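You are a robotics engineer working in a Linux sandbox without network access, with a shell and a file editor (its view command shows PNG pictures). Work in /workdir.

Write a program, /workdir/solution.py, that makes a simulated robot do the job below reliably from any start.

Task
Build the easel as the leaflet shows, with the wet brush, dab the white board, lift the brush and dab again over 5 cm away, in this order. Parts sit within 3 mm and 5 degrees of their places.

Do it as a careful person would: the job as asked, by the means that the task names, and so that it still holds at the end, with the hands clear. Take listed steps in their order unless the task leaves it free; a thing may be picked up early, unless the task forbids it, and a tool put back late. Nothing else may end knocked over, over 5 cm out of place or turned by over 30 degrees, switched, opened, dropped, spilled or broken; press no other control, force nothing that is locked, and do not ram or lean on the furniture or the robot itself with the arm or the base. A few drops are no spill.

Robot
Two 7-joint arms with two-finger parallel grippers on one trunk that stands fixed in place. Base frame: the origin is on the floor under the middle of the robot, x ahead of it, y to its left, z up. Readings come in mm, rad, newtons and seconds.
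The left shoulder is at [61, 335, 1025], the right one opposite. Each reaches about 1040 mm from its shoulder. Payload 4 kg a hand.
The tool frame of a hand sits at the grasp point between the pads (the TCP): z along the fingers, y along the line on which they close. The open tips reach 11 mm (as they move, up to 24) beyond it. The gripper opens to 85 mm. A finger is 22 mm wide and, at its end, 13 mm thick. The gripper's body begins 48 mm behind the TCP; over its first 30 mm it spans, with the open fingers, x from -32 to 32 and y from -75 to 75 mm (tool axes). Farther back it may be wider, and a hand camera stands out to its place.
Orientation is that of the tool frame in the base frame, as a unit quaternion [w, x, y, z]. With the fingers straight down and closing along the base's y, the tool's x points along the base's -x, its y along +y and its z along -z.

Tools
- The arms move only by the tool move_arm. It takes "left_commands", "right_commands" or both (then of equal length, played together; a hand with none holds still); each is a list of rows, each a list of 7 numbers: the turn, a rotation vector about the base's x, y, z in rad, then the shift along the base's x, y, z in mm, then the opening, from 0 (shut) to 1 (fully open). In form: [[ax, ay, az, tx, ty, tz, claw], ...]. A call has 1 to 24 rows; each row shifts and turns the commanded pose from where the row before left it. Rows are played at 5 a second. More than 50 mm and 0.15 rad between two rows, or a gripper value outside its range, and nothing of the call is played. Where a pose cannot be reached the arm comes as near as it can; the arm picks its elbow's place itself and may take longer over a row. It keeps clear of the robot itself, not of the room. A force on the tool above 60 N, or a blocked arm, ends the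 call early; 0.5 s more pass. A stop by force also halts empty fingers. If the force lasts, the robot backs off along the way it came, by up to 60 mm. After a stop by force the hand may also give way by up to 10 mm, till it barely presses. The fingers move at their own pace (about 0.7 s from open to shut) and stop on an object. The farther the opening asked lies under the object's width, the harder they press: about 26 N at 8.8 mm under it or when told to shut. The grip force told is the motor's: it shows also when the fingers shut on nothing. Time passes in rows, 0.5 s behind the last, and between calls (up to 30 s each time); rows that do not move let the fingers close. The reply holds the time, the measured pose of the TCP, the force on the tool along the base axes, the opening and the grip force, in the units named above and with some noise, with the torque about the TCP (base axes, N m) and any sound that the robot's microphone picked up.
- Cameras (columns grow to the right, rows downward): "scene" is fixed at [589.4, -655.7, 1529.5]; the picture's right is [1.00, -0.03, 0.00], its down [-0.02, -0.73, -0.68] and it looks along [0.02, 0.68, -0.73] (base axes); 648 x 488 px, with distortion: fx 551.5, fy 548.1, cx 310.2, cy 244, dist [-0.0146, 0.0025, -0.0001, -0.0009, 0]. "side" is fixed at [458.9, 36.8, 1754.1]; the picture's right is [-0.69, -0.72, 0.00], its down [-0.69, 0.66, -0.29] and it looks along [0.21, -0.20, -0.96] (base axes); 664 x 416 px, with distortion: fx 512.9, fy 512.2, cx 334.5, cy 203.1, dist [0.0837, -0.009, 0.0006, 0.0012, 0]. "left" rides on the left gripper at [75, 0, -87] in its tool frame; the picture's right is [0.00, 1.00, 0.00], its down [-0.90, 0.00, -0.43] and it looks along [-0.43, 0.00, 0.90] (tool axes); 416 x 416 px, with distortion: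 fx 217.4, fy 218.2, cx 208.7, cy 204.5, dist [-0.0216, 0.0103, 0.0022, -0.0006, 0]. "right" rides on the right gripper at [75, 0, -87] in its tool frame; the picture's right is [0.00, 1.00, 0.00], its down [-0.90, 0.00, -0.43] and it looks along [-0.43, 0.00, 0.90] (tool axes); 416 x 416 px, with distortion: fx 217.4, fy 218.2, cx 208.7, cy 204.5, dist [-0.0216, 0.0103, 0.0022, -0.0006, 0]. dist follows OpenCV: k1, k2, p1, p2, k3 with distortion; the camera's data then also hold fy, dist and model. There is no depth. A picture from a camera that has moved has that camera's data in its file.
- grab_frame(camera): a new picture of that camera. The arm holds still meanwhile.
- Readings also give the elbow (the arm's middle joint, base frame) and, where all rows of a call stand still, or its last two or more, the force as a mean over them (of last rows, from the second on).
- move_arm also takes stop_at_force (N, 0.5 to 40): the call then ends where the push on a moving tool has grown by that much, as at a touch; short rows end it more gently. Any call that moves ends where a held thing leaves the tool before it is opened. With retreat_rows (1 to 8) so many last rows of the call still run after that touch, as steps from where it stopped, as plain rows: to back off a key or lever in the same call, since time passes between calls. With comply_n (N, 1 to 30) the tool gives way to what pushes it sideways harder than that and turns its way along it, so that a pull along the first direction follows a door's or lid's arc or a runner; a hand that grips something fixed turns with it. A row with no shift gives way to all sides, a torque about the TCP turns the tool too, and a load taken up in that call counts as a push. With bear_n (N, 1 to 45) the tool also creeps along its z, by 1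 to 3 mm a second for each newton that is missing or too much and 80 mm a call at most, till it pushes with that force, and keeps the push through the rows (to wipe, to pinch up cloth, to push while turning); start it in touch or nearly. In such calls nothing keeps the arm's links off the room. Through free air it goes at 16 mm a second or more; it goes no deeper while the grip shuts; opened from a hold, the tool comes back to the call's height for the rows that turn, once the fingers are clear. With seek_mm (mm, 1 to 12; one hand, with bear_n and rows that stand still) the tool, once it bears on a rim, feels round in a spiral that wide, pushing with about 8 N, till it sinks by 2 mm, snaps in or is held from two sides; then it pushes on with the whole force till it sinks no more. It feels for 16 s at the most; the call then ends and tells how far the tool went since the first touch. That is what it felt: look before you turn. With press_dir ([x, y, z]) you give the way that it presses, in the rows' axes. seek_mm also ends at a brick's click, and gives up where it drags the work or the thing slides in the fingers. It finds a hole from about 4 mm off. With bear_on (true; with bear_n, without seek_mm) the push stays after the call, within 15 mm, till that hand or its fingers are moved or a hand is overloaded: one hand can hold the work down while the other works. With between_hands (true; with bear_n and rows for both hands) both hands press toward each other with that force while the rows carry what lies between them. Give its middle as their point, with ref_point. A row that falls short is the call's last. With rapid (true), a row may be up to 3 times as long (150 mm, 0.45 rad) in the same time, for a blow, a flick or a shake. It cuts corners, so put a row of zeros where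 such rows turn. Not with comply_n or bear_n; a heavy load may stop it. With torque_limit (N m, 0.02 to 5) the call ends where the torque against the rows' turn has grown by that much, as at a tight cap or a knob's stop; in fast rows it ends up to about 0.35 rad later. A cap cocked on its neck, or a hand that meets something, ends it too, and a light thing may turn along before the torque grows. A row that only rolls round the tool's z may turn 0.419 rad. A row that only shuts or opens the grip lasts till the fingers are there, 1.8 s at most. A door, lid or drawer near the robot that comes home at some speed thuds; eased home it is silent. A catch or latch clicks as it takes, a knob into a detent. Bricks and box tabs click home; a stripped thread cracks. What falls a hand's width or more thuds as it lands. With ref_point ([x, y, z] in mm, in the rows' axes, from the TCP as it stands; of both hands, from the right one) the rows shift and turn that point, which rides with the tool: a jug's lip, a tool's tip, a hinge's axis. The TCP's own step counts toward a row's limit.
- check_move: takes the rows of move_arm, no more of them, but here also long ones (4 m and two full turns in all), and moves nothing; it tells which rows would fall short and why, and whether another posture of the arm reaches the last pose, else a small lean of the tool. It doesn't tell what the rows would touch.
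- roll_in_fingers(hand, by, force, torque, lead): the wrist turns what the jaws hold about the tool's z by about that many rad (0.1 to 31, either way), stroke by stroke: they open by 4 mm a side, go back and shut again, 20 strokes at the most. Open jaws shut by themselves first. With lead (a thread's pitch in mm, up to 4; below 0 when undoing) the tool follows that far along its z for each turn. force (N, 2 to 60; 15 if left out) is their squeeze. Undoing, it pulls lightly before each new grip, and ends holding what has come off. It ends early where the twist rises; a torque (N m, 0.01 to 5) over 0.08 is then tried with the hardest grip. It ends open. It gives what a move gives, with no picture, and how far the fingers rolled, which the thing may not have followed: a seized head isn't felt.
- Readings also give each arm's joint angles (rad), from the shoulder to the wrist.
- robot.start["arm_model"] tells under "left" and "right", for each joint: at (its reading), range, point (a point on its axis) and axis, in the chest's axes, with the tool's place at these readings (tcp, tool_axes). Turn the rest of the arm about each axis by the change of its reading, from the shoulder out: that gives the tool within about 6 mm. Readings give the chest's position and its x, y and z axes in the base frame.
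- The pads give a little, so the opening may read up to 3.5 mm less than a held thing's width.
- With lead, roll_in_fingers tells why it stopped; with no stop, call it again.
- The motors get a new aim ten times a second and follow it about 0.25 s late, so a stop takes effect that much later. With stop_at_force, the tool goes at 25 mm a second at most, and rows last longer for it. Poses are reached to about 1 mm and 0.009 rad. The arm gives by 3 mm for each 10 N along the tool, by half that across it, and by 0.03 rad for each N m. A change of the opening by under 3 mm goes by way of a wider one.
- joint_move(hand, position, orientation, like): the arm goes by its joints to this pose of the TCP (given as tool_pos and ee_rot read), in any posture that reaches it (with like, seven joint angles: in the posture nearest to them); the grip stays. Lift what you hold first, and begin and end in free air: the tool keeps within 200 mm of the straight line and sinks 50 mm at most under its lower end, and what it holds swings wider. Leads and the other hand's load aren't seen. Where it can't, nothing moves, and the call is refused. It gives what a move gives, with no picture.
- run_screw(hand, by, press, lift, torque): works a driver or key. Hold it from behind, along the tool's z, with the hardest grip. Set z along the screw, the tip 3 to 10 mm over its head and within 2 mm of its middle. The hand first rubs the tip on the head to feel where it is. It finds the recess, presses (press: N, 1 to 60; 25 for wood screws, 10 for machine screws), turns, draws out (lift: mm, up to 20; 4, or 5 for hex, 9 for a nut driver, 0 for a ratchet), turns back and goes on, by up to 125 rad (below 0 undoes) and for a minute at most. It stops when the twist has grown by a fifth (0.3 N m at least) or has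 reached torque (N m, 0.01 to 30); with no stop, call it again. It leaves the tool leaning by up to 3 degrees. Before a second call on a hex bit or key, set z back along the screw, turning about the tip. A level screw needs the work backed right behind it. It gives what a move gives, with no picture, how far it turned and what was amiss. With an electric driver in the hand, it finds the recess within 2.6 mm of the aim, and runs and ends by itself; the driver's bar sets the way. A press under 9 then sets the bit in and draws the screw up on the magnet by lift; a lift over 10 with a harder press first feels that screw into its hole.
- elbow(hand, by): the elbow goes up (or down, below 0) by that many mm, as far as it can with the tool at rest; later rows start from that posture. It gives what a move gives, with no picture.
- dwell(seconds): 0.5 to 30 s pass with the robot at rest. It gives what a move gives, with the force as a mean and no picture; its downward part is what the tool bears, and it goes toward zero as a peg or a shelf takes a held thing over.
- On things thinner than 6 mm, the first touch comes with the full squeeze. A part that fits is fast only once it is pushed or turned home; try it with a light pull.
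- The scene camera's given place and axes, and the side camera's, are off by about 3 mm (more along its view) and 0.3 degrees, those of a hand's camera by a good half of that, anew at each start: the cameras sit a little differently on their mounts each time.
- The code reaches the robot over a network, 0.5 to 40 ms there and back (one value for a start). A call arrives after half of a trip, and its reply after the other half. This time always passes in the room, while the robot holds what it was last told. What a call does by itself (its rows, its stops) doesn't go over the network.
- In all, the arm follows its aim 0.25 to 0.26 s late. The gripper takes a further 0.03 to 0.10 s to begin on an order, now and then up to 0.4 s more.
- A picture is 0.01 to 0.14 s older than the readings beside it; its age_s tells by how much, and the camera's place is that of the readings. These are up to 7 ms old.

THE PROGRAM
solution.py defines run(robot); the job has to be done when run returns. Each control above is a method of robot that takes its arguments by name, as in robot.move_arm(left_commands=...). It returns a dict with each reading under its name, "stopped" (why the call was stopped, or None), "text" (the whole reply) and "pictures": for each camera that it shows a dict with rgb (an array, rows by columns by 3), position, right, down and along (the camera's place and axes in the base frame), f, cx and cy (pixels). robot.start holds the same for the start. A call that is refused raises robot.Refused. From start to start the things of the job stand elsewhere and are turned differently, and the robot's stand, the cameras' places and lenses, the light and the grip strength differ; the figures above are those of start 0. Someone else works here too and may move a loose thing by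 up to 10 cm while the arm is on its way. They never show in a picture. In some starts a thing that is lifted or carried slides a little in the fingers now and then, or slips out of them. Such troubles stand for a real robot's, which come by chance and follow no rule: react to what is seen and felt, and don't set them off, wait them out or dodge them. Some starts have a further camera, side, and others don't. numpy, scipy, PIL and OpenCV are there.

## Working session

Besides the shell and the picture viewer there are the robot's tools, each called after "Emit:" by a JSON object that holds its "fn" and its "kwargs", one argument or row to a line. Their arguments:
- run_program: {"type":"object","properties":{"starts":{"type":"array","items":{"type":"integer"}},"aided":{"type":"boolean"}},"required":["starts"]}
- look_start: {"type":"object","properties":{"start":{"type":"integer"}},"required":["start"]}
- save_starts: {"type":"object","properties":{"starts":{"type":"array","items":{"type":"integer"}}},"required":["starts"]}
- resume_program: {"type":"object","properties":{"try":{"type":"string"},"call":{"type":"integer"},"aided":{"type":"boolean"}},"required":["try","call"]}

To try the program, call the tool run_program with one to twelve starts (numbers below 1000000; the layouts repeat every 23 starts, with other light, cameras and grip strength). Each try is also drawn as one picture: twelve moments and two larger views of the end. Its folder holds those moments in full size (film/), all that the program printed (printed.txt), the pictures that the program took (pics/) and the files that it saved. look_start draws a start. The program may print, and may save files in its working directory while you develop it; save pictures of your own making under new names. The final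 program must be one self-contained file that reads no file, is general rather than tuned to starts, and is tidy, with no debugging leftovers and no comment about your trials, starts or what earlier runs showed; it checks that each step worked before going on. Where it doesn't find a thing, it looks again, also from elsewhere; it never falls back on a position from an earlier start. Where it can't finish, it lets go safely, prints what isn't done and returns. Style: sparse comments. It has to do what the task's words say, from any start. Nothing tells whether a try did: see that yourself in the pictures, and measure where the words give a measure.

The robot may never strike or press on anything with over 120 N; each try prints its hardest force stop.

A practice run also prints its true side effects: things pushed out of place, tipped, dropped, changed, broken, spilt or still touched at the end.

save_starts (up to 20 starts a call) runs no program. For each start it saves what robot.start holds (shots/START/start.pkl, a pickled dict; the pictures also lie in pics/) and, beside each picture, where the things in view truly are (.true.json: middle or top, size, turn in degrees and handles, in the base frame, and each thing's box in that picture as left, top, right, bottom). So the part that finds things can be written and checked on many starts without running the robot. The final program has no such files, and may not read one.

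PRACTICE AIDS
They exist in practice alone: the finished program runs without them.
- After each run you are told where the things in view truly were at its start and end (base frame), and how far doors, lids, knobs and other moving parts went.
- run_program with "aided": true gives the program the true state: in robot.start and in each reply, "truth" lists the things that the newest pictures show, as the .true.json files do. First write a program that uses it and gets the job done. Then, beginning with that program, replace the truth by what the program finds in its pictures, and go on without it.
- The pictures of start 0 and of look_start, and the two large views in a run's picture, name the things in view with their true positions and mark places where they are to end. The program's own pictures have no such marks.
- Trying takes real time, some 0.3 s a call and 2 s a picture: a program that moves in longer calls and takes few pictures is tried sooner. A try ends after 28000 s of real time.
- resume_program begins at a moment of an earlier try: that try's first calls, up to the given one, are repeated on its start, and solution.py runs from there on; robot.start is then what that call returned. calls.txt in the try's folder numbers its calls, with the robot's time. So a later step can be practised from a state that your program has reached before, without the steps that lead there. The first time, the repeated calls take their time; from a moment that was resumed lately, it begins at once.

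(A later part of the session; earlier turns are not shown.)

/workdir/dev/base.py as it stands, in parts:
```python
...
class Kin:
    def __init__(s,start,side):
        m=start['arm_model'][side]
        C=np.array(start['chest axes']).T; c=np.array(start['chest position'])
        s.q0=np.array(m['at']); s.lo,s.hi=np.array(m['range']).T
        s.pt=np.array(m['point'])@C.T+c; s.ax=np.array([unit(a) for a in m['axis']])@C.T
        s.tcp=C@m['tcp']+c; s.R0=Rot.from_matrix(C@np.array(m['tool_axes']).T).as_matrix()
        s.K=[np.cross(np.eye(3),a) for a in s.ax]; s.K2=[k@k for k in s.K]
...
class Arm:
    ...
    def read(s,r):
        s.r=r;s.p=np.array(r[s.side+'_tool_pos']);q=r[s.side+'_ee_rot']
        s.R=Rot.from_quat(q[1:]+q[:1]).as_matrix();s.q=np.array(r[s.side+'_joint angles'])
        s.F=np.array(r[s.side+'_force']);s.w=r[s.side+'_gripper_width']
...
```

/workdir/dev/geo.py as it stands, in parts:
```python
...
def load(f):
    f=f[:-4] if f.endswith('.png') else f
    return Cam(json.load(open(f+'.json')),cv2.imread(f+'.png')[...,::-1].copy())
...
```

View /workdir/out/a.png

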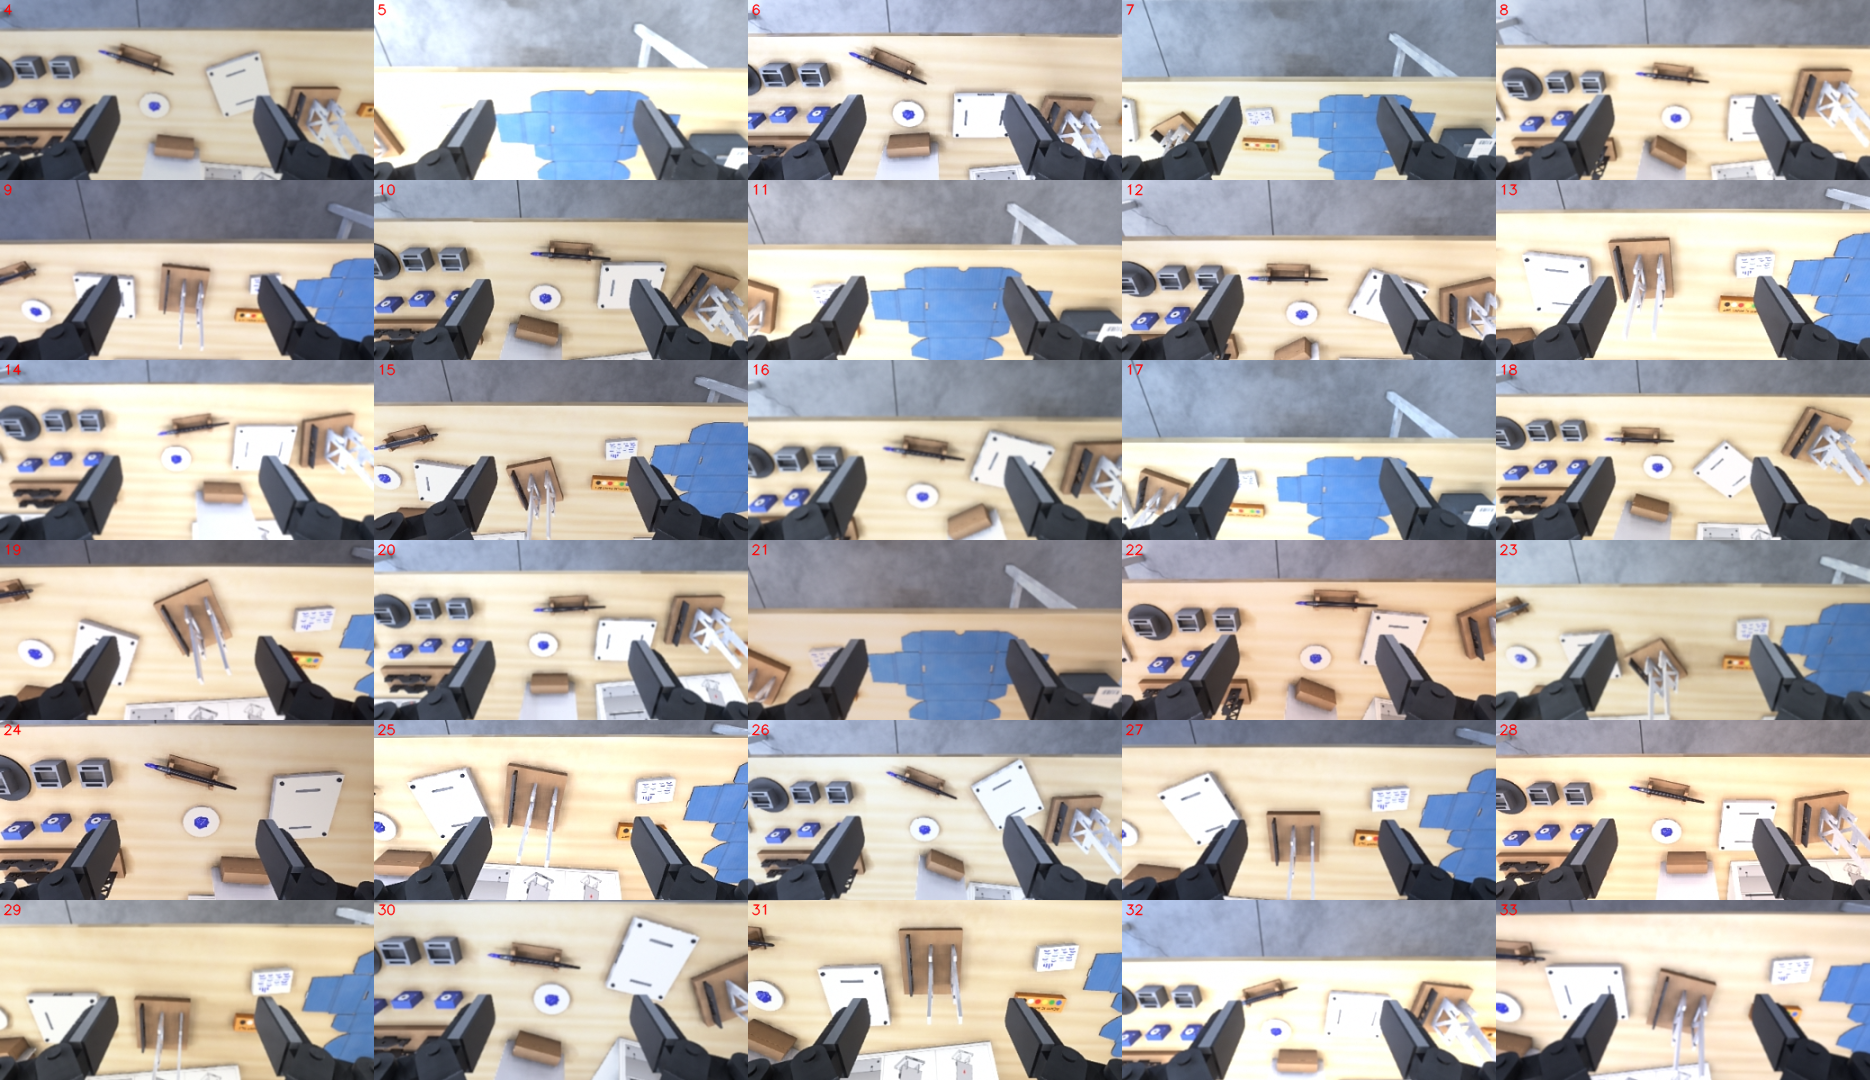

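```bash
cd /workdir; mkdir -p src; cat > src/a_head.py <<'E'
"""Build the easel from the leaflet, then dab its board twice with the wet brush.

Things are found by fitting their shapes to the pictures; every move is tried on a model
of the arms and the table first. Units are mm and rad, and poses are 4 x 4 matrices.
"""
import itertools

import cv2
import numpy as np
from scipy.spatial import ConvexHull
from scipy.spatial.transform import Rotation

X, Y, Z = np.eye(3)
DEG = np.pi / 180


class Trouble(Exception):
    """A step did not work out."""


# ---------------------------------------------------------------- poses

def unit(v):
    v = np.asarray(v, float)
    return v / np.maximum(np.linalg.norm(v, axis=-1, keepdims=True), 1e-9)


def wrap(angle):
    return (angle + np.pi) % (2 * np.pi) - np.pi


def pose(place=(0, 0, 0), axes=None):
    T = np.eye(4)
    T[:3, 3] = place
    if axes is not None:
        T[:3, :3] = axes
    return T


def shift(*v):
    return pose(np.ravel(v))


def turn(vector, about=(0, 0, 0)):
    R = Rotation.from_rotvec(vector).as_matrix()
    return pose(about - R @ about, R)


def flat(x, y, z, yaw):
    return shift(x, y, z) @ turn(Z * yaw)


def inv(T):
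    return np.linalg.inv(T)


def apply(T, points):
    return np.asarray(points, float) @ T[:3, :3].T + T[:3, 3]


def yaw_of(T):
    return np.arctan2(T[1, 0], T[0, 0])


def rotvec(R):
    return Rotation.from_matrix(R.reshape(-1, 3, 3)).as_rotvec().reshape(R.shape[:-1])


def gap(A, B):
    """Turn and shift, along the base's axes, that take A to B."""
    spin = rotvec(B[..., :3, :3] @ np.swapaxes(A[..., :3, :3], -1, -2))
    return np.concatenate([spin, B[..., :3, 3] - A[..., :3, 3]], -1)


def distance(A, B):
    d = gap(A, B)
    return np.linalg.norm(d[3:]), np.linalg.norm(d[:3])


def line(A, B, step=20.0, swing=0.08):
    d = gap(A, B)
    n = int(max(1, np.ceil(np.linalg.norm(d[3:]) / step), np.ceil(np.linalg.norm(d[:3]) / swing)))
    return [pose(A[:3, 3] + d[3:] * t, turn(d[:3] * t)[:3, :3] @ A[:3, :3])
            for t in np.arange(1, n + 1) / n]


def tool(place, along, closing):
    z = unit(along)
    y = unit(closing - z * np.dot(closing, z))
    return pose(place, np.array([np.cross(y, z), y, z]).T)


def heading(azimuth, dip=0.0):
    return np.array([np.cos(azimuth) * np.cos(dip), np.sin(azimuth) * np.cos(dip), -np.sin(dip)])

E
cat > src/d_arm.py <<'E'

# ---------------------------------------------------------------- arms

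LENS = pose((75, 0, -87), np.array([[0, 1, 0], [-0.9026, 0, -0.4305], [-0.4305, 0, 0.9026]]).T)
WRIST_BALLS = np.array([[0, 0, -66, 23], [0, 20, -86, 29], [0, -20, -86, 29], [0, 0, -118, 41],
                        [0, 0, -155, 41], [0, 0, -195, 41], [0, 0, -235, 43], [0, 0, -275, 47],
                        [-44, 10, -92, 17], [-44, -10, -92, 17], [-44, 0, -114, 21],
                        [50, 0, -117, 13], [82, 0, -101, 24],
                        [60, 0, -158, 26], [60, 26, -158, 26], [60, -26, -158, 26]], float)


def hand_balls(width):
    """The gripper as balls (x, y, z, radius) in the tool frame; the first twelve are the pads."""
    half, tip = width / 2, tip_reach(width)
    pads = [[x, half + 7, tip - z, 7] for z in (6.5, 18, 30) for x in (-5, 5)]
    links = [[0, half + 24, tip - 49, 9], [-7, half + 9, tip - 46, 10], [7, half + 9, tip - 46, 10],
             [-9, half / 2 + 11, -46, 11], [9, half / 2 + 11, -46, 11],
             [0, 69, -44, 12], [0, 67, -64, 12], [0, 63, -84, 14]]
    both = [[x, s * y, z, r] for x, y, z, r in pads + links for s in (1, -1)]
    return np.vstack([both, WRIST_BALLS])


def tip_reach(width):
    return 24 - 13 * (width / 85) ** 2


class Chain:
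    """Kinematics of one arm, for many postures at once."""

    def __init__(self, start, side):
        model = start["arm_model"][side]
        chest = pose(start["chest position"], np.array(start["chest axes"]).T)
        self.zero = np.array(model["at"])
        self.low, self.high = np.array(model["range"]).T
        self.points = apply(chest, model["point"])
        self.axes = unit(np.array(model["axis"]) @ chest[:3, :3].T)
        self.tool = chest @ pose(model["tcp"], Rotation.from_matrix(np.array(model["tool_axes"]).T).as_matrix())
        self.twists = np.zeros((7, 4, 4))
        for twist, axis, point in zip(self.twists, self.axes, self.points):
            twist[:3, :3], twist[:3, 3] = np.cross(np.eye(3), axis), np.cross(point, axis)
        self.shoulder = self.points[1]

    def forward(self, q):
        angle = (q - self.zero)[..., None, None]
        T = np.eye(4) + np.sin(angle) * self.twists + (1 - np.cos(angle)) * (self.twists @ self.twists)
        for i in range(1, 7):
            T[..., i, :, :] = T[..., i - 1, :, :] @ T[..., i, :, :]
        points = (T[..., :3, :3] @ self.points[..., None])[..., 0] + T[..., :3, 3]
        axes = (T[..., :3, :3] @ self.axes[..., None])[..., 0]
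        return T[..., 6, :, :] @ self.tool, points, axes

    def jacobian(self, q):
        T, points, axes = self.forward(q)
        J = np.concatenate([axes, np.cross(axes, T[..., None, :3, 3] - points) / 300], -1)
        return T, np.swapaxes(J, -1, -2)

    def step(self, q, goal, pull=0.0, damping=1e-4):
        T, J = self.jacobian(q)
        error = gap(T, goal) / (1, 1, 1, 300, 300, 300)
        pull = (pull + np.zeros_like(q))[..., None]
        Jt = np.swapaxes(J, -1, -2)
        move = (pull + Jt @ np.linalg.solve(J @ Jt + damping * np.eye(6), error[..., None] - J @ pull))[..., 0]
        move *= np.minimum(1, 0.5 / (np.abs(move).max(-1, keepdims=True) + 1e-9))
        return np.clip(q + move, self.low, self.high), np.linalg.norm(error, axis=-1)

    def strain(self, q):
        """Zero for an easy posture; grows near joint limits, singularities and with a low elbow."""
        room = np.minimum(q - self.low, self.high - q)
        J = self.jacobian(q)[1]
        weakest = np.linalg.svd(J, compute_uv=False)[..., -1]
        elbow = self.forward(q)[1][..., 3, 2] - self.shoulder[2]
        return (np.sum(np.maximum(0, 1 - room / 0.5) ** 2, -1) * 3
                + np.maximum(0, 1 - weakest / 0.25) ** 2 * 3 + np.maximum(0, 1 - elbow / 200) ** 2)

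    def solve(self, goals):
        """An elbow-up posture for each goal and its strain, infinite where there is none."""
        goals = np.array(goals)[:, None]
        seeds = [[0, 0.8, 0, 1.2, a, b, c] for a, b in ((0, 0.9), (0, -0.7), (1.3, 1), (-1.3, 1)) for c in (-1.7, 1.7)]
        q = np.tile(seeds, (len(goals), 1, 1))
        for i in range(36):
            room = np.minimum(q - self.low, self.high - q)
            pull = -0.3 * q * (0, 0, 1, 0, 0.05, 0, 0) - np.sign(q - (self.low + self.high) / 2) * np.maximum(0, 0.4 - room) * 0.3
            q, error = self.step(q, goals, pull * (i < 30), 1e-2 if i < 12 else 1e-4)
        cost = np.where(error < 2e-3, self.strain(q) + 0.1 * np.abs(q[..., 4]) + 0.2 * np.abs(q[..., 2]), np.inf)
        best = cost.argmin(1)
        return q[np.arange(len(q)), best], cost.min(1)

    def follow(self, q, path):
        """Postures that the controller passes on a path, or None if it would fall short."""
        postures = []
        for goal in path:
            before = q
            for _ in range(3):
                q, error = self.step(q, goal)
            room = np.minimum(q - self.low, self.high - q)
            worse = room < np.minimum(before - self.low, self.high - before)
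            if error > 3e-3 or np.any(worse & (room < 0.08)) or np.abs(q - before).max() > 0.45:
                return None
            postures.append(q)
        return np.array(postures)

    def balls(self, q, hand):
        T, points, _ = self.forward(q)
        links = [points[..., a, :] + (points[..., b, :] - points[..., a, :]) * t
                 for a, b, ts in ((1, 3, (0.3, 0.5, 0.7, 0.85)), (3, 5, np.linspace(0, 1, 7))) for t in ts]
        centres = np.concatenate([hand[:, :3] @ np.swapaxes(T[..., :3, :3], -1, -2) + T[..., None, :3, 3],
                                  np.stack(links, -2)], -2)
        return centres, np.r_[hand[:, 3], np.full(len(links), 56.0)]

E
cat > /tmp/t.py <<'E'
import pickle,time
exec(open('src/a_head.py').read()+open('src/d_arm.py').read())
np.set_printoptions(precision=2,suppress=True,linewidth=200)
st=pickle.load(open('/workdir/shots/0/start.pkl','rb'))
for side in ('left',):
  K=Chain(st,side)
  print(K.forward(K.zero)[0])
  G=[];lab=[]
  for p in ([650,230,850],[620,50,850],[620,-40,850]):
   for th in (0,15,30,45,60):
    for s in (1,-1):
        G.append(tool(p,heading(0,(90-th)*DEG),s*Y));lab.append((p,th,s))
  t=time.time();q,c=K.solve(G);print(time.time()-t)
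  for l,a,b in zip(lab,q,c): print(l,a,round(b,2),np.linalg.svd(K.jacobian(a)[1])[1][-1].round(2))
E
python3 /tmp/t.py
```

```text
[[  -1.      0.      0.    435.66]
 [   0.      1.      0.    146.73]
 [   0.      0.     -1.   1074.6 ]
 [   0.      0.      0.      1.  ]]
0.12132930755615234
([650, 230, 850], 0, 1) [ 0.1   0.86 -0.13  1.18  0.11  1.11  2.9 ] 1.49 0.33
([650, 230, 850], 0, -1) [ 0.17  0.86  0.    1.18 -0.    1.1  -0.16] 0.0 0.33
([650, 230, 850], 15, 1) [ 0.12  0.71 -0.11  1.53  0.21  0.65  2.79] 0.73 0.36
([650, 230, 850], 15, -1) [ 0.19  0.71 -0.    1.53  0.08  0.64 -0.25] 0.01 0.37
([650, 230, 850], 30, 1) [0.25 0.64 0.04 1.83 0.5  0.19 2.45] 0.11 0.22
([650, 230, 850], 30, -1) [ 0.32  0.64  0.15  1.83  0.14  0.17 -0.36] 0.04 0.27
([650, 230, 850], 45, 1) [ 0.17  0.67 -0.12  2.06  2.53  0.44  0.42] 0.35 0.21
([650, 230, 850], 45, -1) [ 0.36  0.66  0.14  2.07 -0.32 -0.37  0.07] 0.08 0.24
([650, 230, 850], 60, 1) [ 0.23  0.81 -0.1   2.23  2.79  0.97  0.12] 1.4 0.32
([650, 230, 850], 60, -1) [ 0.29  0.8  -0.01  2.23 -0.32 -0.95  0.05] 0.51 0.32
([620, 50, 850], 0, 1) [ 0.45  0.92 -0.02  1.04  0.02  1.18  2.67] 0.17 0.3
([620, 50, 850], 0, -1) [ 0.46  0.92  0.    1.04 -0.    1.18 -0.46] 0.0 0.3
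([620, 50, 850], 15, 1) [0.53 0.78 0.   1.39 0.19 0.76 2.49] 0.02 0.35
([620, 50, 850], 15, -1) [ 0.52  0.78 -0.    1.39  0.19  0.76 -0.65] 0.02 0.35
([620, 50, 850], 30, 1) [0.66 0.71 0.09 1.67 0.63 0.4  2.  ] 0.08 0.25
([620, 50, 850], 30, -1) [ 0.67  0.71  0.11  1.67  0.6   0.39 -1.12] 0.08 0.25
([620, 50, 850], 45, 1) [ 1.18  0.85  0.77  1.89  0.36 -0.06  1.98] 0.19 0.29
([620, 50, 850], 45, -1) [ 1.17  0.84  0.74  1.89  0.03 -0.06 -0.82] 0.15 0.36
([620, 50, 850], 60, 1) [ 0.75  0.84 -0.01  2.01  2.22  0.86  0.28] 0.22 0.27
([620, 50, 850], 60, -1) [ 0.76  0.84 -0.    2.01 -0.92 -0.85  0.27] 0.09 0.27
([620, -40, 850], 0, 1) [ 0.58  1.05  0.    0.76 -0.    1.33  2.56] 0.02 0.23
([620, -40, 850], 0, -1) [ 0.58  1.05  0.    0.75 -0.    1.33 -0.58] 0.02 0.23
([620, -40, 850], 15, 1) [0.66 0.88 0.   1.16 0.2  0.9  2.38] 0.02 0.31
([620, -40, 850], 15, -1) [ 0.66  0.88  0.    1.16  0.2   0.9  -0.76] 0.02 0.31
([620, -40, 850], 30, 1) [0.74 0.81 0.01 1.44 0.64 0.58 1.92] 0.07 0.28
([620, -40, 850], 30, -1) [ 0.74  0.81  0.01  1.44  0.64  0.58 -1.22] 0.07 0.28
([620, -40, 850], 45, 1) [1.27 0.93 0.76 1.67 0.1  0.16 2.12] 0.16 0.36
([620, -40, 850], 45, -1) [ 1.26  0.92  0.74  1.67  0.18  0.16 -1.09] 0.17 0.34
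([620, -40, 850], 60, 1) [0.91 0.9  0.01 1.77 1.93 0.8  0.5 ] 0.2 0.25
([620, -40, 850], 60, -1) [ 0.9   0.9   0.    1.78 -1.21 -0.81  0.5 ] 0.12 0.25
```

```bash
cd /workdir; python3 - <<'E'
import numpy as np
P=np.array([(-21.8,-8.2),(25.1,-7.3),(24.8,4.2),(-22,3.4),(-40.3,3.0),(44.9,4.7),(44.2,72.5),(32.3,72.3),(32.3,63),(27,62.8),(27,71),(25.5,72.3),(5.7,72.3),(17.8,150.2),(6,150),(-23.5,32.8),(-29,34.2),(-25.7,48.5),(-28,53.7),(-37.3,53.5),(-11.8,50.5),(-15,11.5),(32.5,12.7),(-3.5,54.5),(36.5,55),(36.8,18.7)])
a=np.radians(-1.1);R=np.array([[np.cos(a),-np.sin(a)],[np.sin(a),np.cos(a)]])
print(((P-(1.65,-7.75))@R.T/0.972).round(1).tolist())
E
cat > src/b_shapes.py <<'E'

# ---------------------------------------------------------------- shapes

def box(x0, x1, y0, y1, z0, z1):
    return np.array(list(itertools.product((x0, x1), (y0, y1), (z0, z1))), float)


def plate(outline, thickness):
    """A convex (y, z) outline, given a thickness along x."""
    return np.array([(x, y, z) for x in (-thickness / 2, thickness / 2) for y, z in outline], float)


def ring(x, y, z, radius, n=12):
    a = np.arange(n) * 2 * np.pi / n
    return np.c_[x + radius * np.cos(a), y + radius * np.sin(a), np.full(n, z)]


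def rod(x0, r0, x1, r1):
    return np.vstack([ring(0, 0, x0, r0), ring(0, 0, x1, r1)])[:, [2, 0, 1]]


def frame(x0, x1, y0, y1, z):
    return np.array([(x0, y0, z), (x1, y0, z), (x1, y1, z), (x0, y1, z)], float)


def along_edge(a, b, spacing=3.0):
    n = max(1, int(np.linalg.norm(b - a) / spacing))
    return [np.r_[a + (b - a) * (i + 0.5) / n, unit(b - a)] for i in range(n)]


class Shape:
    """Convex solids, with loops for the edges that show whatever lies behind them."""

    def __init__(self, solids, loops=(), outlined=True):
        self.corners = np.vstack(solids)
        faces, edges = [], []
        for corners in solids:
            planes = ConvexHull(corners).equations
            planes = planes[np.unique(planes.round(3) + 0.0, axis=0, return_index=True)[1]]
            faces.append(planes)
            on = np.abs(corners @ planes[:, :3].T + planes[:, 3]) < 1e-3
            for i, j in itertools.combinations(range(len(planes)), 2):
                ends = corners[on[:, i] & on[:, j]]
                if len(ends) > 1:
                    a = ends[np.linalg.norm(ends - ends[0], axis=1).argmax()]
                    b = ends[np.linalg.norm(ends - a, axis=1).argmax()]
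                    edges += [np.r_[e, planes[i, :3], planes[j, :3]] for e in along_edge(a, b)]
        most = max(map(len, faces))
        self.planes = np.array([f[np.arange(most) % len(f)] for f in faces])
        edges = np.array(edges)
        cells = np.unique(np.floor(edges[:, :3] / 9), axis=0, return_index=True)[1]
        self.balls = np.c_[edges[cells, :3], np.full(len(cells), 3.0)]
        drawn = [np.r_[e, np.zeros(6)] for loop in loops for a, b in zip(loop, np.roll(loop, -1, 0))
                 for e in along_edge(a, b)]
        self.edges = np.array(drawn + (list(edges) if outlined else []))
        self.centre = (self.corners.min(0) + self.corners.max(0)) / 2
        self.radius = np.linalg.norm(self.corners - self.centre, axis=1).max()

    def clearance(self, points):
        return (points @ self.planes[..., :3].reshape(-1, 3).T + self.planes[..., 3].ravel()).reshape(
            points.shape[:-1] + self.planes.shape[:2]).max(-1).min(-1)

    def depth(self, origin, rays):
        """How many ray lengths from the origin each ray first meets the shape."""
        height = self.planes[..., :3] @ origin + self.planes[..., 3]
        slope = np.einsum("spk,nk->nsp", self.planes[..., :3], rays) + 1e-12
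        t = -height / slope
        enter = np.where(slope < 0, t, -np.inf).max(-1)
        leave = np.where(slope > 0, t, np.inf).min(-1)
        return np.where((enter < leave) & (enter > 0), enter, np.inf).min(-1)


# The foot's front, with the label, and a cheek's hook lie toward their own -y.
FOOT_TOP, SLOT_X, TENON, LEAN = 20.0, 45.0, 12.0, 15 * DEG
SCREWS = list(itertools.product((-66, 66), (-56, 56)))
FOOT = Shape([box(-75, 75, -65, 65, 0, FOOT_TOP)],
             [frame(-75, 75, -65, 65, FOOT_TOP)]
             + [frame(x - 3, x + 3, -24.5, 24.5, FOOT_TOP) for x in (-SLOT_X, SLOT_X)], outlined=False)
CHEEK_POINTS = [(-24, 0), (24, 0), (24, 12), (-24, 12), (-43, 12), (45, 12), (45, 82), (33, 82), (33, 72),
                (27.5, 72), (27.5, 80.5), (26, 82), (5.7, 82), (19.7, 162), (7.6, 162), (-25, 42.2), (-30.7, 43.8),
                (-27, 58.4), (-29.3, 63.8), (-38.9, 63.8), (-12.7, 60.2), (-16.7, 20.2), (32.1, 20.2),
                (-4.1, 64), (37, 64), (37, 26.5)]
CHEEK_PIECES = [(0, 1, 2, 3), (4, 5, 22, 21), (5, 6, 7, 8, 24, 25), (22, 5, 25, 23, 20), (23, 24, 8, 9),
                (23, 9, 10, 11, 12), (20, 23, 12, 13, 14, 15), (4, 21, 20, 15), (4, 15, 16), (4, 16, 17, 18, 19)]
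CHEEK = Shape([plate([CHEEK_POINTS[i] for i in piece], 5) for piece in CHEEK_PIECES])
BAR = Shape([box(-2.5, 2.5, -62, 62, 0, 30)])
BOARD = Shape([box(-2, 2, -76, 76, 0, 203)])
TRAY = Shape([box(-60, 60, -70, 70, 0, 18)], [frame(-60, 60, -70, 70, 18)], outlined=False)
BLOCK = Shape([box(-35, 35, -55, 55, 0, 50)])
BRUSH = Shape([rod(-90, 3, 90, 6)])
REST = Shape([box(-50, 50, -22, 22, 0, 6), box(-50, -40, -16, 16, 0, 30), box(40, 50, -16, 16, 0, 30)])


class Thing:
    def __init__(self, name, shape):
        self.name, self.shape = name, shape
        self.T = None
        self.holder = None

    def at(self, *point):
        return apply(self.T, np.ravel(point))

E
cat > src/e_drive.py <<'E'

class Arm:
    def __init__(self, robot, side, world):
        self.robot, self.side, self.world = robot, side, world
        self.chain = Chain(robot.start, side)
        self.other = self.load = self.grip = None
        self.opening = 85.0
        self.read(robot.start)

    def read(self, reply):
        get = lambda name: reply[f"{self.side}_{name}"]
        self.T = pose(get("tool_pos"), Rotation.from_quat(np.roll(get("ee_rot"), -1)).as_matrix())
        self.q, self.force, self.width = np.array(get("joint angles")), np.array(get("force")), get("gripper_width")
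        if self.load:
            self.load.T = self.T @ self.grip

    def call(self, name, **arguments):
        reply = getattr(self.robot, name)(**arguments)
        self.read(reply)
        self.other.read(reply)
        return reply

    def rows(self, path, start=None):
        poses = np.array([self.T if start is None else start] + list(path))
        return np.c_[gap(poses[:-1], poses[1:]), np.full(len(path), self.opening / 85)].tolist()

    def play(self, path, settle=1, **options):
        """Run through the poses; returns why the arm stopped early, if it did."""
        rows = self.rows(list(path) + [path[-1]] * settle)
        for i in range(0, len(rows), 24):
            reply = self.call("move_arm", **{f"{self.side}_commands": rows[i:i + 24]}, **options)
            if reply["stopped"]:
                return reply["stopped"]
        return None

    def move(self, goal, step=20.0, **options):
        return self.play(line(self.T, goal, step), **options)

    def set_opening(self, width):
        self.opening = width
        self.play([self.T], settle=0)

    def balls(self, q=None, width=None, load=None):
        hand = hand_balls(self.opening if width is None else width)
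        shape, grip = load or ((self.load.shape, self.grip) if self.load else (None, None))
        if shape:
            hand = np.vstack([hand, np.c_[apply(grip, shape.balls[:, :3]), shape.balls[:, 3]]])
        return self.chain.balls(self.q if q is None else q, hand)

    def clearance(self, q, width=None, load=None, ignore=(), low=False):
        """The least distance from the arm to the room and to the other arm, for each posture."""
        centres, radii = self.balls(q, width, load)
        room = self.world.clearance(centres, (*ignore, self.load), low) - radii
        theirs, sizes = self.other.balls()
        apart = np.linalg.norm(centres[..., None, :] - theirs, axis=-1) - sizes
        return np.minimum(room, apart.min(-1) - radii - 15).min(-1)

    def routes(self, goal, q_goal):
        yield line(self.T, goal, 35, 0.12)
        for rise in (0, 60, 130, 210):
            for back in (0, 0.6, 1.2) if rise else (0,):
                top = max(self.T[2, 3], goal[2, 3]) + rise
                ends = [shift(Z * (top - T[2, 3]) * (rise > 0) - back * rise * X) @ T for T in (self.T, goal)]
                up, down = line(self.T, ends[0], 35), line(goal, ends[1], 35)
                qa, qb = self.chain.follow(self.q, up), self.chain.follow(q_goal, down)
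                if qa is None or qb is None:
                    continue
                sweep = self.chain.forward(np.linspace(qa[-1], qb[-1], 240))[0]
                steps = gap(sweep[:-1], sweep[1:])
                length = np.cumsum(np.maximum(np.linalg.norm(steps[:, 3:], axis=1) / 32, np.linalg.norm(steps[:, :3], axis=1) / 0.11))
                picks = np.searchsorted(length, np.linspace(0, length[-1], int(length[-1]) + 2)[1:-1])
                yield up + list(sweep[1:][picks]) + down[::-1] + [goal]

    def route(self, goal, q_goal, margin=12):
        """A free path to the goal and the posture at its end, or None."""
        here, there = self.clearance(np.array([self.q, q_goal]))
        best = None
        for path in self.routes(goal, q_goal):
            q = self.chain.follow(self.q, path)
            if q is None:
                continue
            places = np.array(path)[:, :3, 3]
            need = np.minimum(margin, np.minimum(
                here - 2 + 0.1 * np.linalg.norm(places - self.T[:3, 3], axis=1),
                there - 2 + 0.1 * np.linalg.norm(places - goal[:3, 3], axis=1)))
            if np.any(self.clearance(q) < need):
                continue
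            excess = float(self.chain.strain(q[-1]) - self.chain.strain(q_goal))
            if best is None or excess < best[0]:
                best = excess, path, q[-1]
            if excess < 0.25:
                break
        return best and best[1:]

    def raise_elbow(self):
        q = self.chain.solve([self.T])[0][0]
        height = self.chain.forward(np.array([self.q, q]))[1][:, 3, 2]
        if height[1] - height[0] > 30 and self.clearance(self.q) > 15:
            self.call("elbow", hand=self.side, by=float(height[1] - height[0]))

    def travel(self, goals, costs=0.0, margin=12, check=None):
        """Go to the easiest of the goals that can be reached (and passes the check); returns its index."""
        self.raise_elbow()
        q, strain = self.chain.solve(goals)
        total = strain + costs
        tried = 0
        for i in np.argsort(total):
            if not total[i] < 50 or tried > 12:
                break
            if self.clearance(q[i]) < margin or (check and not check(i, q[i])):
                continue
            tried += 1
            found = self.route(goals[i], q[i], margin)
            if found and (not check or check(i, found[1])):
                stopped = self.play(found[0])
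                if not stopped and distance(self.T, goals[i])[0] > 4:
                    stopped = self.move(goals[i])
                if stopped or distance(self.T, goals[i])[0] > 6:
                    raise Trouble(f"the {self.side} arm was held up on its way")
                return i
        raise Trouble(f"the {self.side} arm finds no way")


def viewpoint(target, reach, azimuth, dip, roll=0.0, above=0.3):
    """The tool pose from which the hand camera sees the target clear of the fingers."""
    along = heading(azimuth, dip)
    right = heading(azimuth - np.pi / 2)
    camera = pose(target - along * reach, np.array([right, np.cross(along, right), along]).T)
    return camera @ turn(Z * roll) @ turn(-X * above) @ inv(LENS)

E
cat > dev/spy.py <<'E'

import pickle as _pk, time as _time
class Spy:
    def __init__(s,r): s.r=r;s.start=r.start;s.Refused=r.Refused;s.log=[('start',{},r.start)]
    def __getattr__(s,n):
        def f(**k):
            r=getattr(s.r,n)(**k);s.log.append((n,k,r));return r
        return f
    def save(s): _pk.dump(s.log,open('log.pkl','wb'))
np.set_printoptions(precision=2,suppress=True,linewidth=200)
E
cat > /tmp/x.py <<'E'
class World:
    def __init__(s): s.things=[];s.table=740.
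    def clearance(s,c,ignore,low):
        d=c[...,2]-s.table-(0 if low else 25)
        for t in s.things:
            if t not in ignore: d=np.minimum(d,t.shape.clearance(apply(inv(t.T),c)))
        return d
def add(w,name,shape,T): t=Thing(name,shape);t.T=T;w.things.append(t);return t
def run(robot):
    robot=Spy(robot)
    try: go(robot)
    finally: robot.save()
def go(robot):
    w=World();L,R=Arm(robot,'left',w),Arm(robot,'right',w);L.other,R.other=R,L
    def tr(n):
        r=[e[2] for e in robot.log if any(t['name']==n for t in e[2].get('truth',[]))][-1]
        return [t for t in r['truth'] if t['name']==n]
    def P(t,z,d=0): return flat(*t['centre'][:2],z,(t['yaw']+d)*DEG)
    for t in tr('easel cheek'): add(w,'c',CHEEK,P(t,746))
    add(w,'b',BOARD,P(tr('white board')[0],746,90))
    def shot(a): robot.grab_frame(camera=a.side)
    def home(a,s): a.travel([tool((430,s*y,1080),heading(-s*.2,55*DEG),-Y) for y in (330,380,280)])
    order=[(L,1),(R,-1)]
    if L.T[1,3]<-R.T[1,3]: order=order[::-1]
    for a,s in order[::-1]: home(a,s)
    for a,s in order:
        for x,y,az in ((680,200,-10),(700,60,-40)):
            a.travel([viewpoint(np.array([x,s*y,740.]),d,s*az*DEG,dip*DEG) for d in (400,430) for dip in (65,55)],np.arange(4)*.3);shot(a)
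        f=np.array(tr('easel foot')[0]['centre'][:2]+[760.])
        for az,dip,roll in ((-70,55,0),(0,55,0),(-30,75,100),(-30,75,-100),(35,60,0)):
            try:
                C=[(d,da,dd) for d in (230,270,320) for da in (0,15,-15) for dd in (0,10,-10)]
                i=a.travel([viewpoint(f,d,s*(az+da)*DEG,(dip+dd)*DEG,roll*DEG) for d,da,dd in C],np.array([d/100+abs(da)/50+abs(dd)/50 for d,da,dd in C]),margin=25);shot(a)
            except Trouble as e: print(e,az,dip,roll)
        for n,z,dist in ((('easel cheek',800,260),) if s>0 else (('white board',840,300),('wet brush',765,200))):
          f=np.array(tr(n)[0]['centre'][:2]+[z])
          for az in (-35,25):
            try:
                C=[(d,da,dd) for d in (0,40) for da in (0,15,-15) for dd in (0,10,-10)]
                i=a.travel([viewpoint(f,dist+d,(az+da)*DEG,(55+dd)*DEG) for d,da,dd in C],np.array([d/100+abs(da)/50+abs(dd)/50 for d,da,dd in C]),margin=25);shot(a)
            except Trouble as e: print(e,n,az)
        home(a,s)
    robot.grab_frame(camera='scene')
E
cat src/a_head.py src/b_shapes.py src/d_arm.py src/e_drive.py dev/spy.py /tmp/x.py > solution.py; python3 -c "
import solution as s
print(s.CHEEK.planes.shape,s.CHEEK.edges.shape,s.CHEEK.balls.shape,s.BOARD.balls.shape,s.BRUSH.edges.shape)"
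```

```text
[[-24.1, 0.0], [24.1, -0.0], [24.0, 11.8], [-24.1, 11.9], [-42.9, 11.9], [44.7, 12.0], [45.4, 81.7], [33.1, 81.7], [32.9, 72.2], [27.5, 72.1], [27.6, 80.5], [26.1, 81.9], [5.7, 82.3], [19.7, 162.2], [7.6, 162.2], [-25.1, 42.2], [-30.7, 43.8], [-27.0, 58.4], [-29.3, 63.8], [-38.9, 63.8], [-12.7, 60.2], [-16.7, 20.1], [32.1, 20.4], [-4.1, 64.1], [37.1, 63.9], [36.7, 26.5]]
(10, 7, 4) (922, 12) (210, 4) (156, 4) (744, 12)
```

Emit:
{"fn": "run_program", "kwargs": {
  "starts": [0,5],
  "aided": true
}}

```text
start 0: the program ran to its end; ended at 183 s after 73 calls; force stops 0; side effects: none; picture: runs/011_start0/film.png
truly, at the start (base frame, mm): easel foot middle [686.0, -40.0, 752.0], turned -175.0 degrees; easel cheek middle [698.0, 171.0, 827.0], turned -60.0 degrees; easel cheek middle [719.0, 134.0, 827.0], turned -60.0 degrees; cross bar middle [739.0, 97.0, 764.0], turned 30.0 degrees; white board middle [841.0, -190.0, 848.0], turned -93.0 degrees; wet brush middle [548.0, -233.0, 768.0], turned -71.0 degrees; brush rest middle [548.0, -233.0, 755.0], turned -71.0 degrees; easel parts holder middle [718.0, 134.0, 749.0], turned -60.0 degrees; mini canvas middle [600.0, 385.0, 748.0], turned -85.0 degrees
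truly, at the end (base frame, mm): easel foot middle [686.0, -40.0, 752.0], turned -175.0 degrees; easel cheek middle [698.0, 171.0, 827.0], turned -60.0 degrees; easel cheek middle [719.0, 134.0, 827.0], turned -60.0 degrees; cross bar middle [739.0, 97.0, 764.0], turned 30.0 degrees; white board middle [841.0, -190.0, 848.0], turned -93.0 degrees; wet brush middle [548.0, -233.0, 768.0], turned -71.0 degrees; brush rest middle [548.0, -233.0, 755.0], turned -71.0 degrees; mini canvas middle [600.0, 385.0, 748.0], turned -85.0 degrees; grey joint bracket middle [575.0, -450.0, 756.0], turned -90.0 degrees; mixing slab middle [695.0, -245.0, 746.0], turned -90.0 degrees; paint set middle [710.0, 375.0, 749.0], turned -94.0 degrees; grey joint bracket middle [575.0, -535.0, 756.0], turned -90.0 degrees

start 5: the program ran to its end; ended at 146 s after 69 calls; force stops 0; side effects: none; picture: runs/011_start5/film.png
truly, at the start (base frame, mm): easel foot middle [675.0, 13.0, 752.0], turned -1.0 degrees; easel cheek middle [647.0, 243.0, 827.0], turned -79.0 degrees; easel cheek middle [655.0, 202.0, 827.0], turned -79.0 degrees; cross bar middle [662.0, 161.0, 764.0], turned 11.0 degrees; white board middle [805.0, -140.0, 848.0], turned -90.0 degrees; wet brush middle [572.0, -187.0, 768.0], turned -103.0 degrees; brush rest middle [572.0, -187.0, 755.0], turned -103.0 degrees; mixing slab middle [695.0, -195.0, 746.0], turned -90.0 degrees; grey joint bracket middle [575.0, -400.0, 756.0], turned -90.0 degrees; white board holder middle [805.0, -140.0, 765.0], turned -90.0 degrees; blue servo middle [685.0, -415.0, 760.0], turned -90.0 degrees; grey joint bracket middle [575.0, -485.0, 756.0], turned -90.0 degrees; mini canvas middle [600.0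, 435.0, 748.0], turned -85.0 degrees; long link middle [794.0, -415.0, 790.0], turned -90.0 degrees
truly, at the end (base frame, mm): easel foot middle [675.0, 13.0, 752.0], turned -1.0 degrees; easel cheek middle [647.0, 243.0, 827.0], turned -79.0 degrees; easel cheek middle [655.0, 202.0, 827.0], turned -79.0 degrees; cross bar middle [662.0, 161.0, 764.0], turned 11.0 degrees; white board middle [805.0, -140.0, 848.0], turned -90.0 degrees; wet brush middle [572.0, -187.0, 768.0], turned -103.0 degrees; grey joint bracket middle [575.0, -400.0, 756.0], turned -90.0 degrees; grey joint bracket middle [575.0, -485.0, 756.0], turned -90.0 degrees; mini canvas middle [600.0, 435.0, 748.0], turned -85.0 degrees; brush rest middle [572.0, -187.0, 755.0], turned -103.0 degrees; blue servo middle [685.0, -415.0, 760.0], turned -90.0 degrees; blue servo middle [685.0, -505.0, 760.0], turned -90.0 degrees; arm turntable middle [590.0, -595.0, 753.0], turned -90.0 degrees; paint set middle [710.0, 425.0, 749.0], turned -94.0 degrees; easel parts holder middle [654.0, 202.0, 749.0], turned -79.0 degrees
```

```bash
cd /workdir; ls; ls src dev runs; wc -l src/*; cat /tmp/x.py
```

```text
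dev
out
pics
runs
shots
solution.py
src
start0
dev:
base.py
geo.py
ls.py
sheet.py
spy.py

runs:
002_start1
004_start0
005_start0
006_start0
007_start0
008_start0
009_start20
010_start16
011_start0
011_start5

src:
a_head.py
b_shapes.py
d_arm.py
e_drive.py
   95 src/a_head.py
  102 src/b_shapes.py
  109 src/d_arm.py
  130 src/e_drive.py
  436 total
class World:
    def __init__(s): s.things=[];s.table=740.
    def clearance(s,c,ignore,low):
        d=c[...,2]-s.table-(0 if low else 25)
        for t in s.things:
            if t not in ignore: d=np.minimum(d,t.shape.clearance(apply(inv(t.T),c)))
        return d
def add(w,name,shape,T): t=Thing(name,shape);t.T=T;w.things.append(t);return t
def run(robot):
    robot=Spy(robot)
    try: go(robot)
    finally: robot.save()
def go(robot):
    w=World();L,R=Arm(robot,'left',w),Arm(robot,'right',w);L.other,R.other=R,L
    def tr(n):
        r=[e[2] for e in robot.log if any(t['name']==n for t in e[2].get('truth',[]))][-1]
        return [t for t in r['truth'] if t['name']==n]
    def P(t,z,d=0): return flat(*t['centre'][:2],z,(t['yaw']+d)*DEG)
    for t in tr('easel cheek'): add(w,'c',CHEEK,P(t,746))
    add(w,'b',BOARD,P(tr('white board')[0],746,90))
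    def shot(a): robot.grab_frame(camera=a.side)
    def home(a,s): a.travel([tool((430,s*y,1080),heading(-s*.2,55*DEG),-Y) for y in (330,380,280)])
    order=[(L,1),(R,-1)]
    if L.T[1,3]<-R.T[1,3]: order=order[::-1]
    for a,s in order[::-1]: home(a,s)
    for a,s in order:
        for x,y,az in ((680,200,-10),(700,60,-40)):
            a.travel([viewpoint(np.array([x,s*y,740.]),d,s*az*DEG,dip*DEG) for d in (400,430) for dip in (65,55)],np.arange(4)*.3);shot(a)
        f=np.array(tr('easel foot')[0]['centre'][:2]+[760.])
        for az,dip,roll in ((-70,55,0),(0,55,0),(-30,75,100),(-30,75,-100),(35,60,0)):
            try:
                C=[(d,da,dd) for d in (230,270,320) for da in (0,15,-15) for dd in (0,10,-10)]
                i=a.travel([viewpoint(f,d,s*(az+da)*DEG,(dip+dd)*DEG,roll*DEG) for d,da,dd in C],np.array([d/100+abs(da)/50+abs(dd)/50 for d,da,dd in C]),margin=25);shot(a)
            except Trouble as e: print(e,az,dip,roll)
        for n,z,dist in ((('easel cheek',800,260),) if s>0 else (('white board',840,300),('wet brush',765,200))):
          f=np.array(tr(n)[0]['centre'][:2]+[z])
          for az in (-35,25):
            try:
                C=[(d,da,dd) for d in (0,40) for da in (0,15,-15) for dd in (0,10,-10)]
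                i=a.travel([viewpoint(f,dist+d,(az+da)*DEG,(55+dd)*DEG) for d,da,dd in C],np.array([d/100+abs(da)/50+abs(dd)/50 for d,da,dd in C]),margin=25);shot(a)
            except Trouble as e: print(e,n,az)
        home(a,s)
    robot.grab_frame(camera='scene')
```

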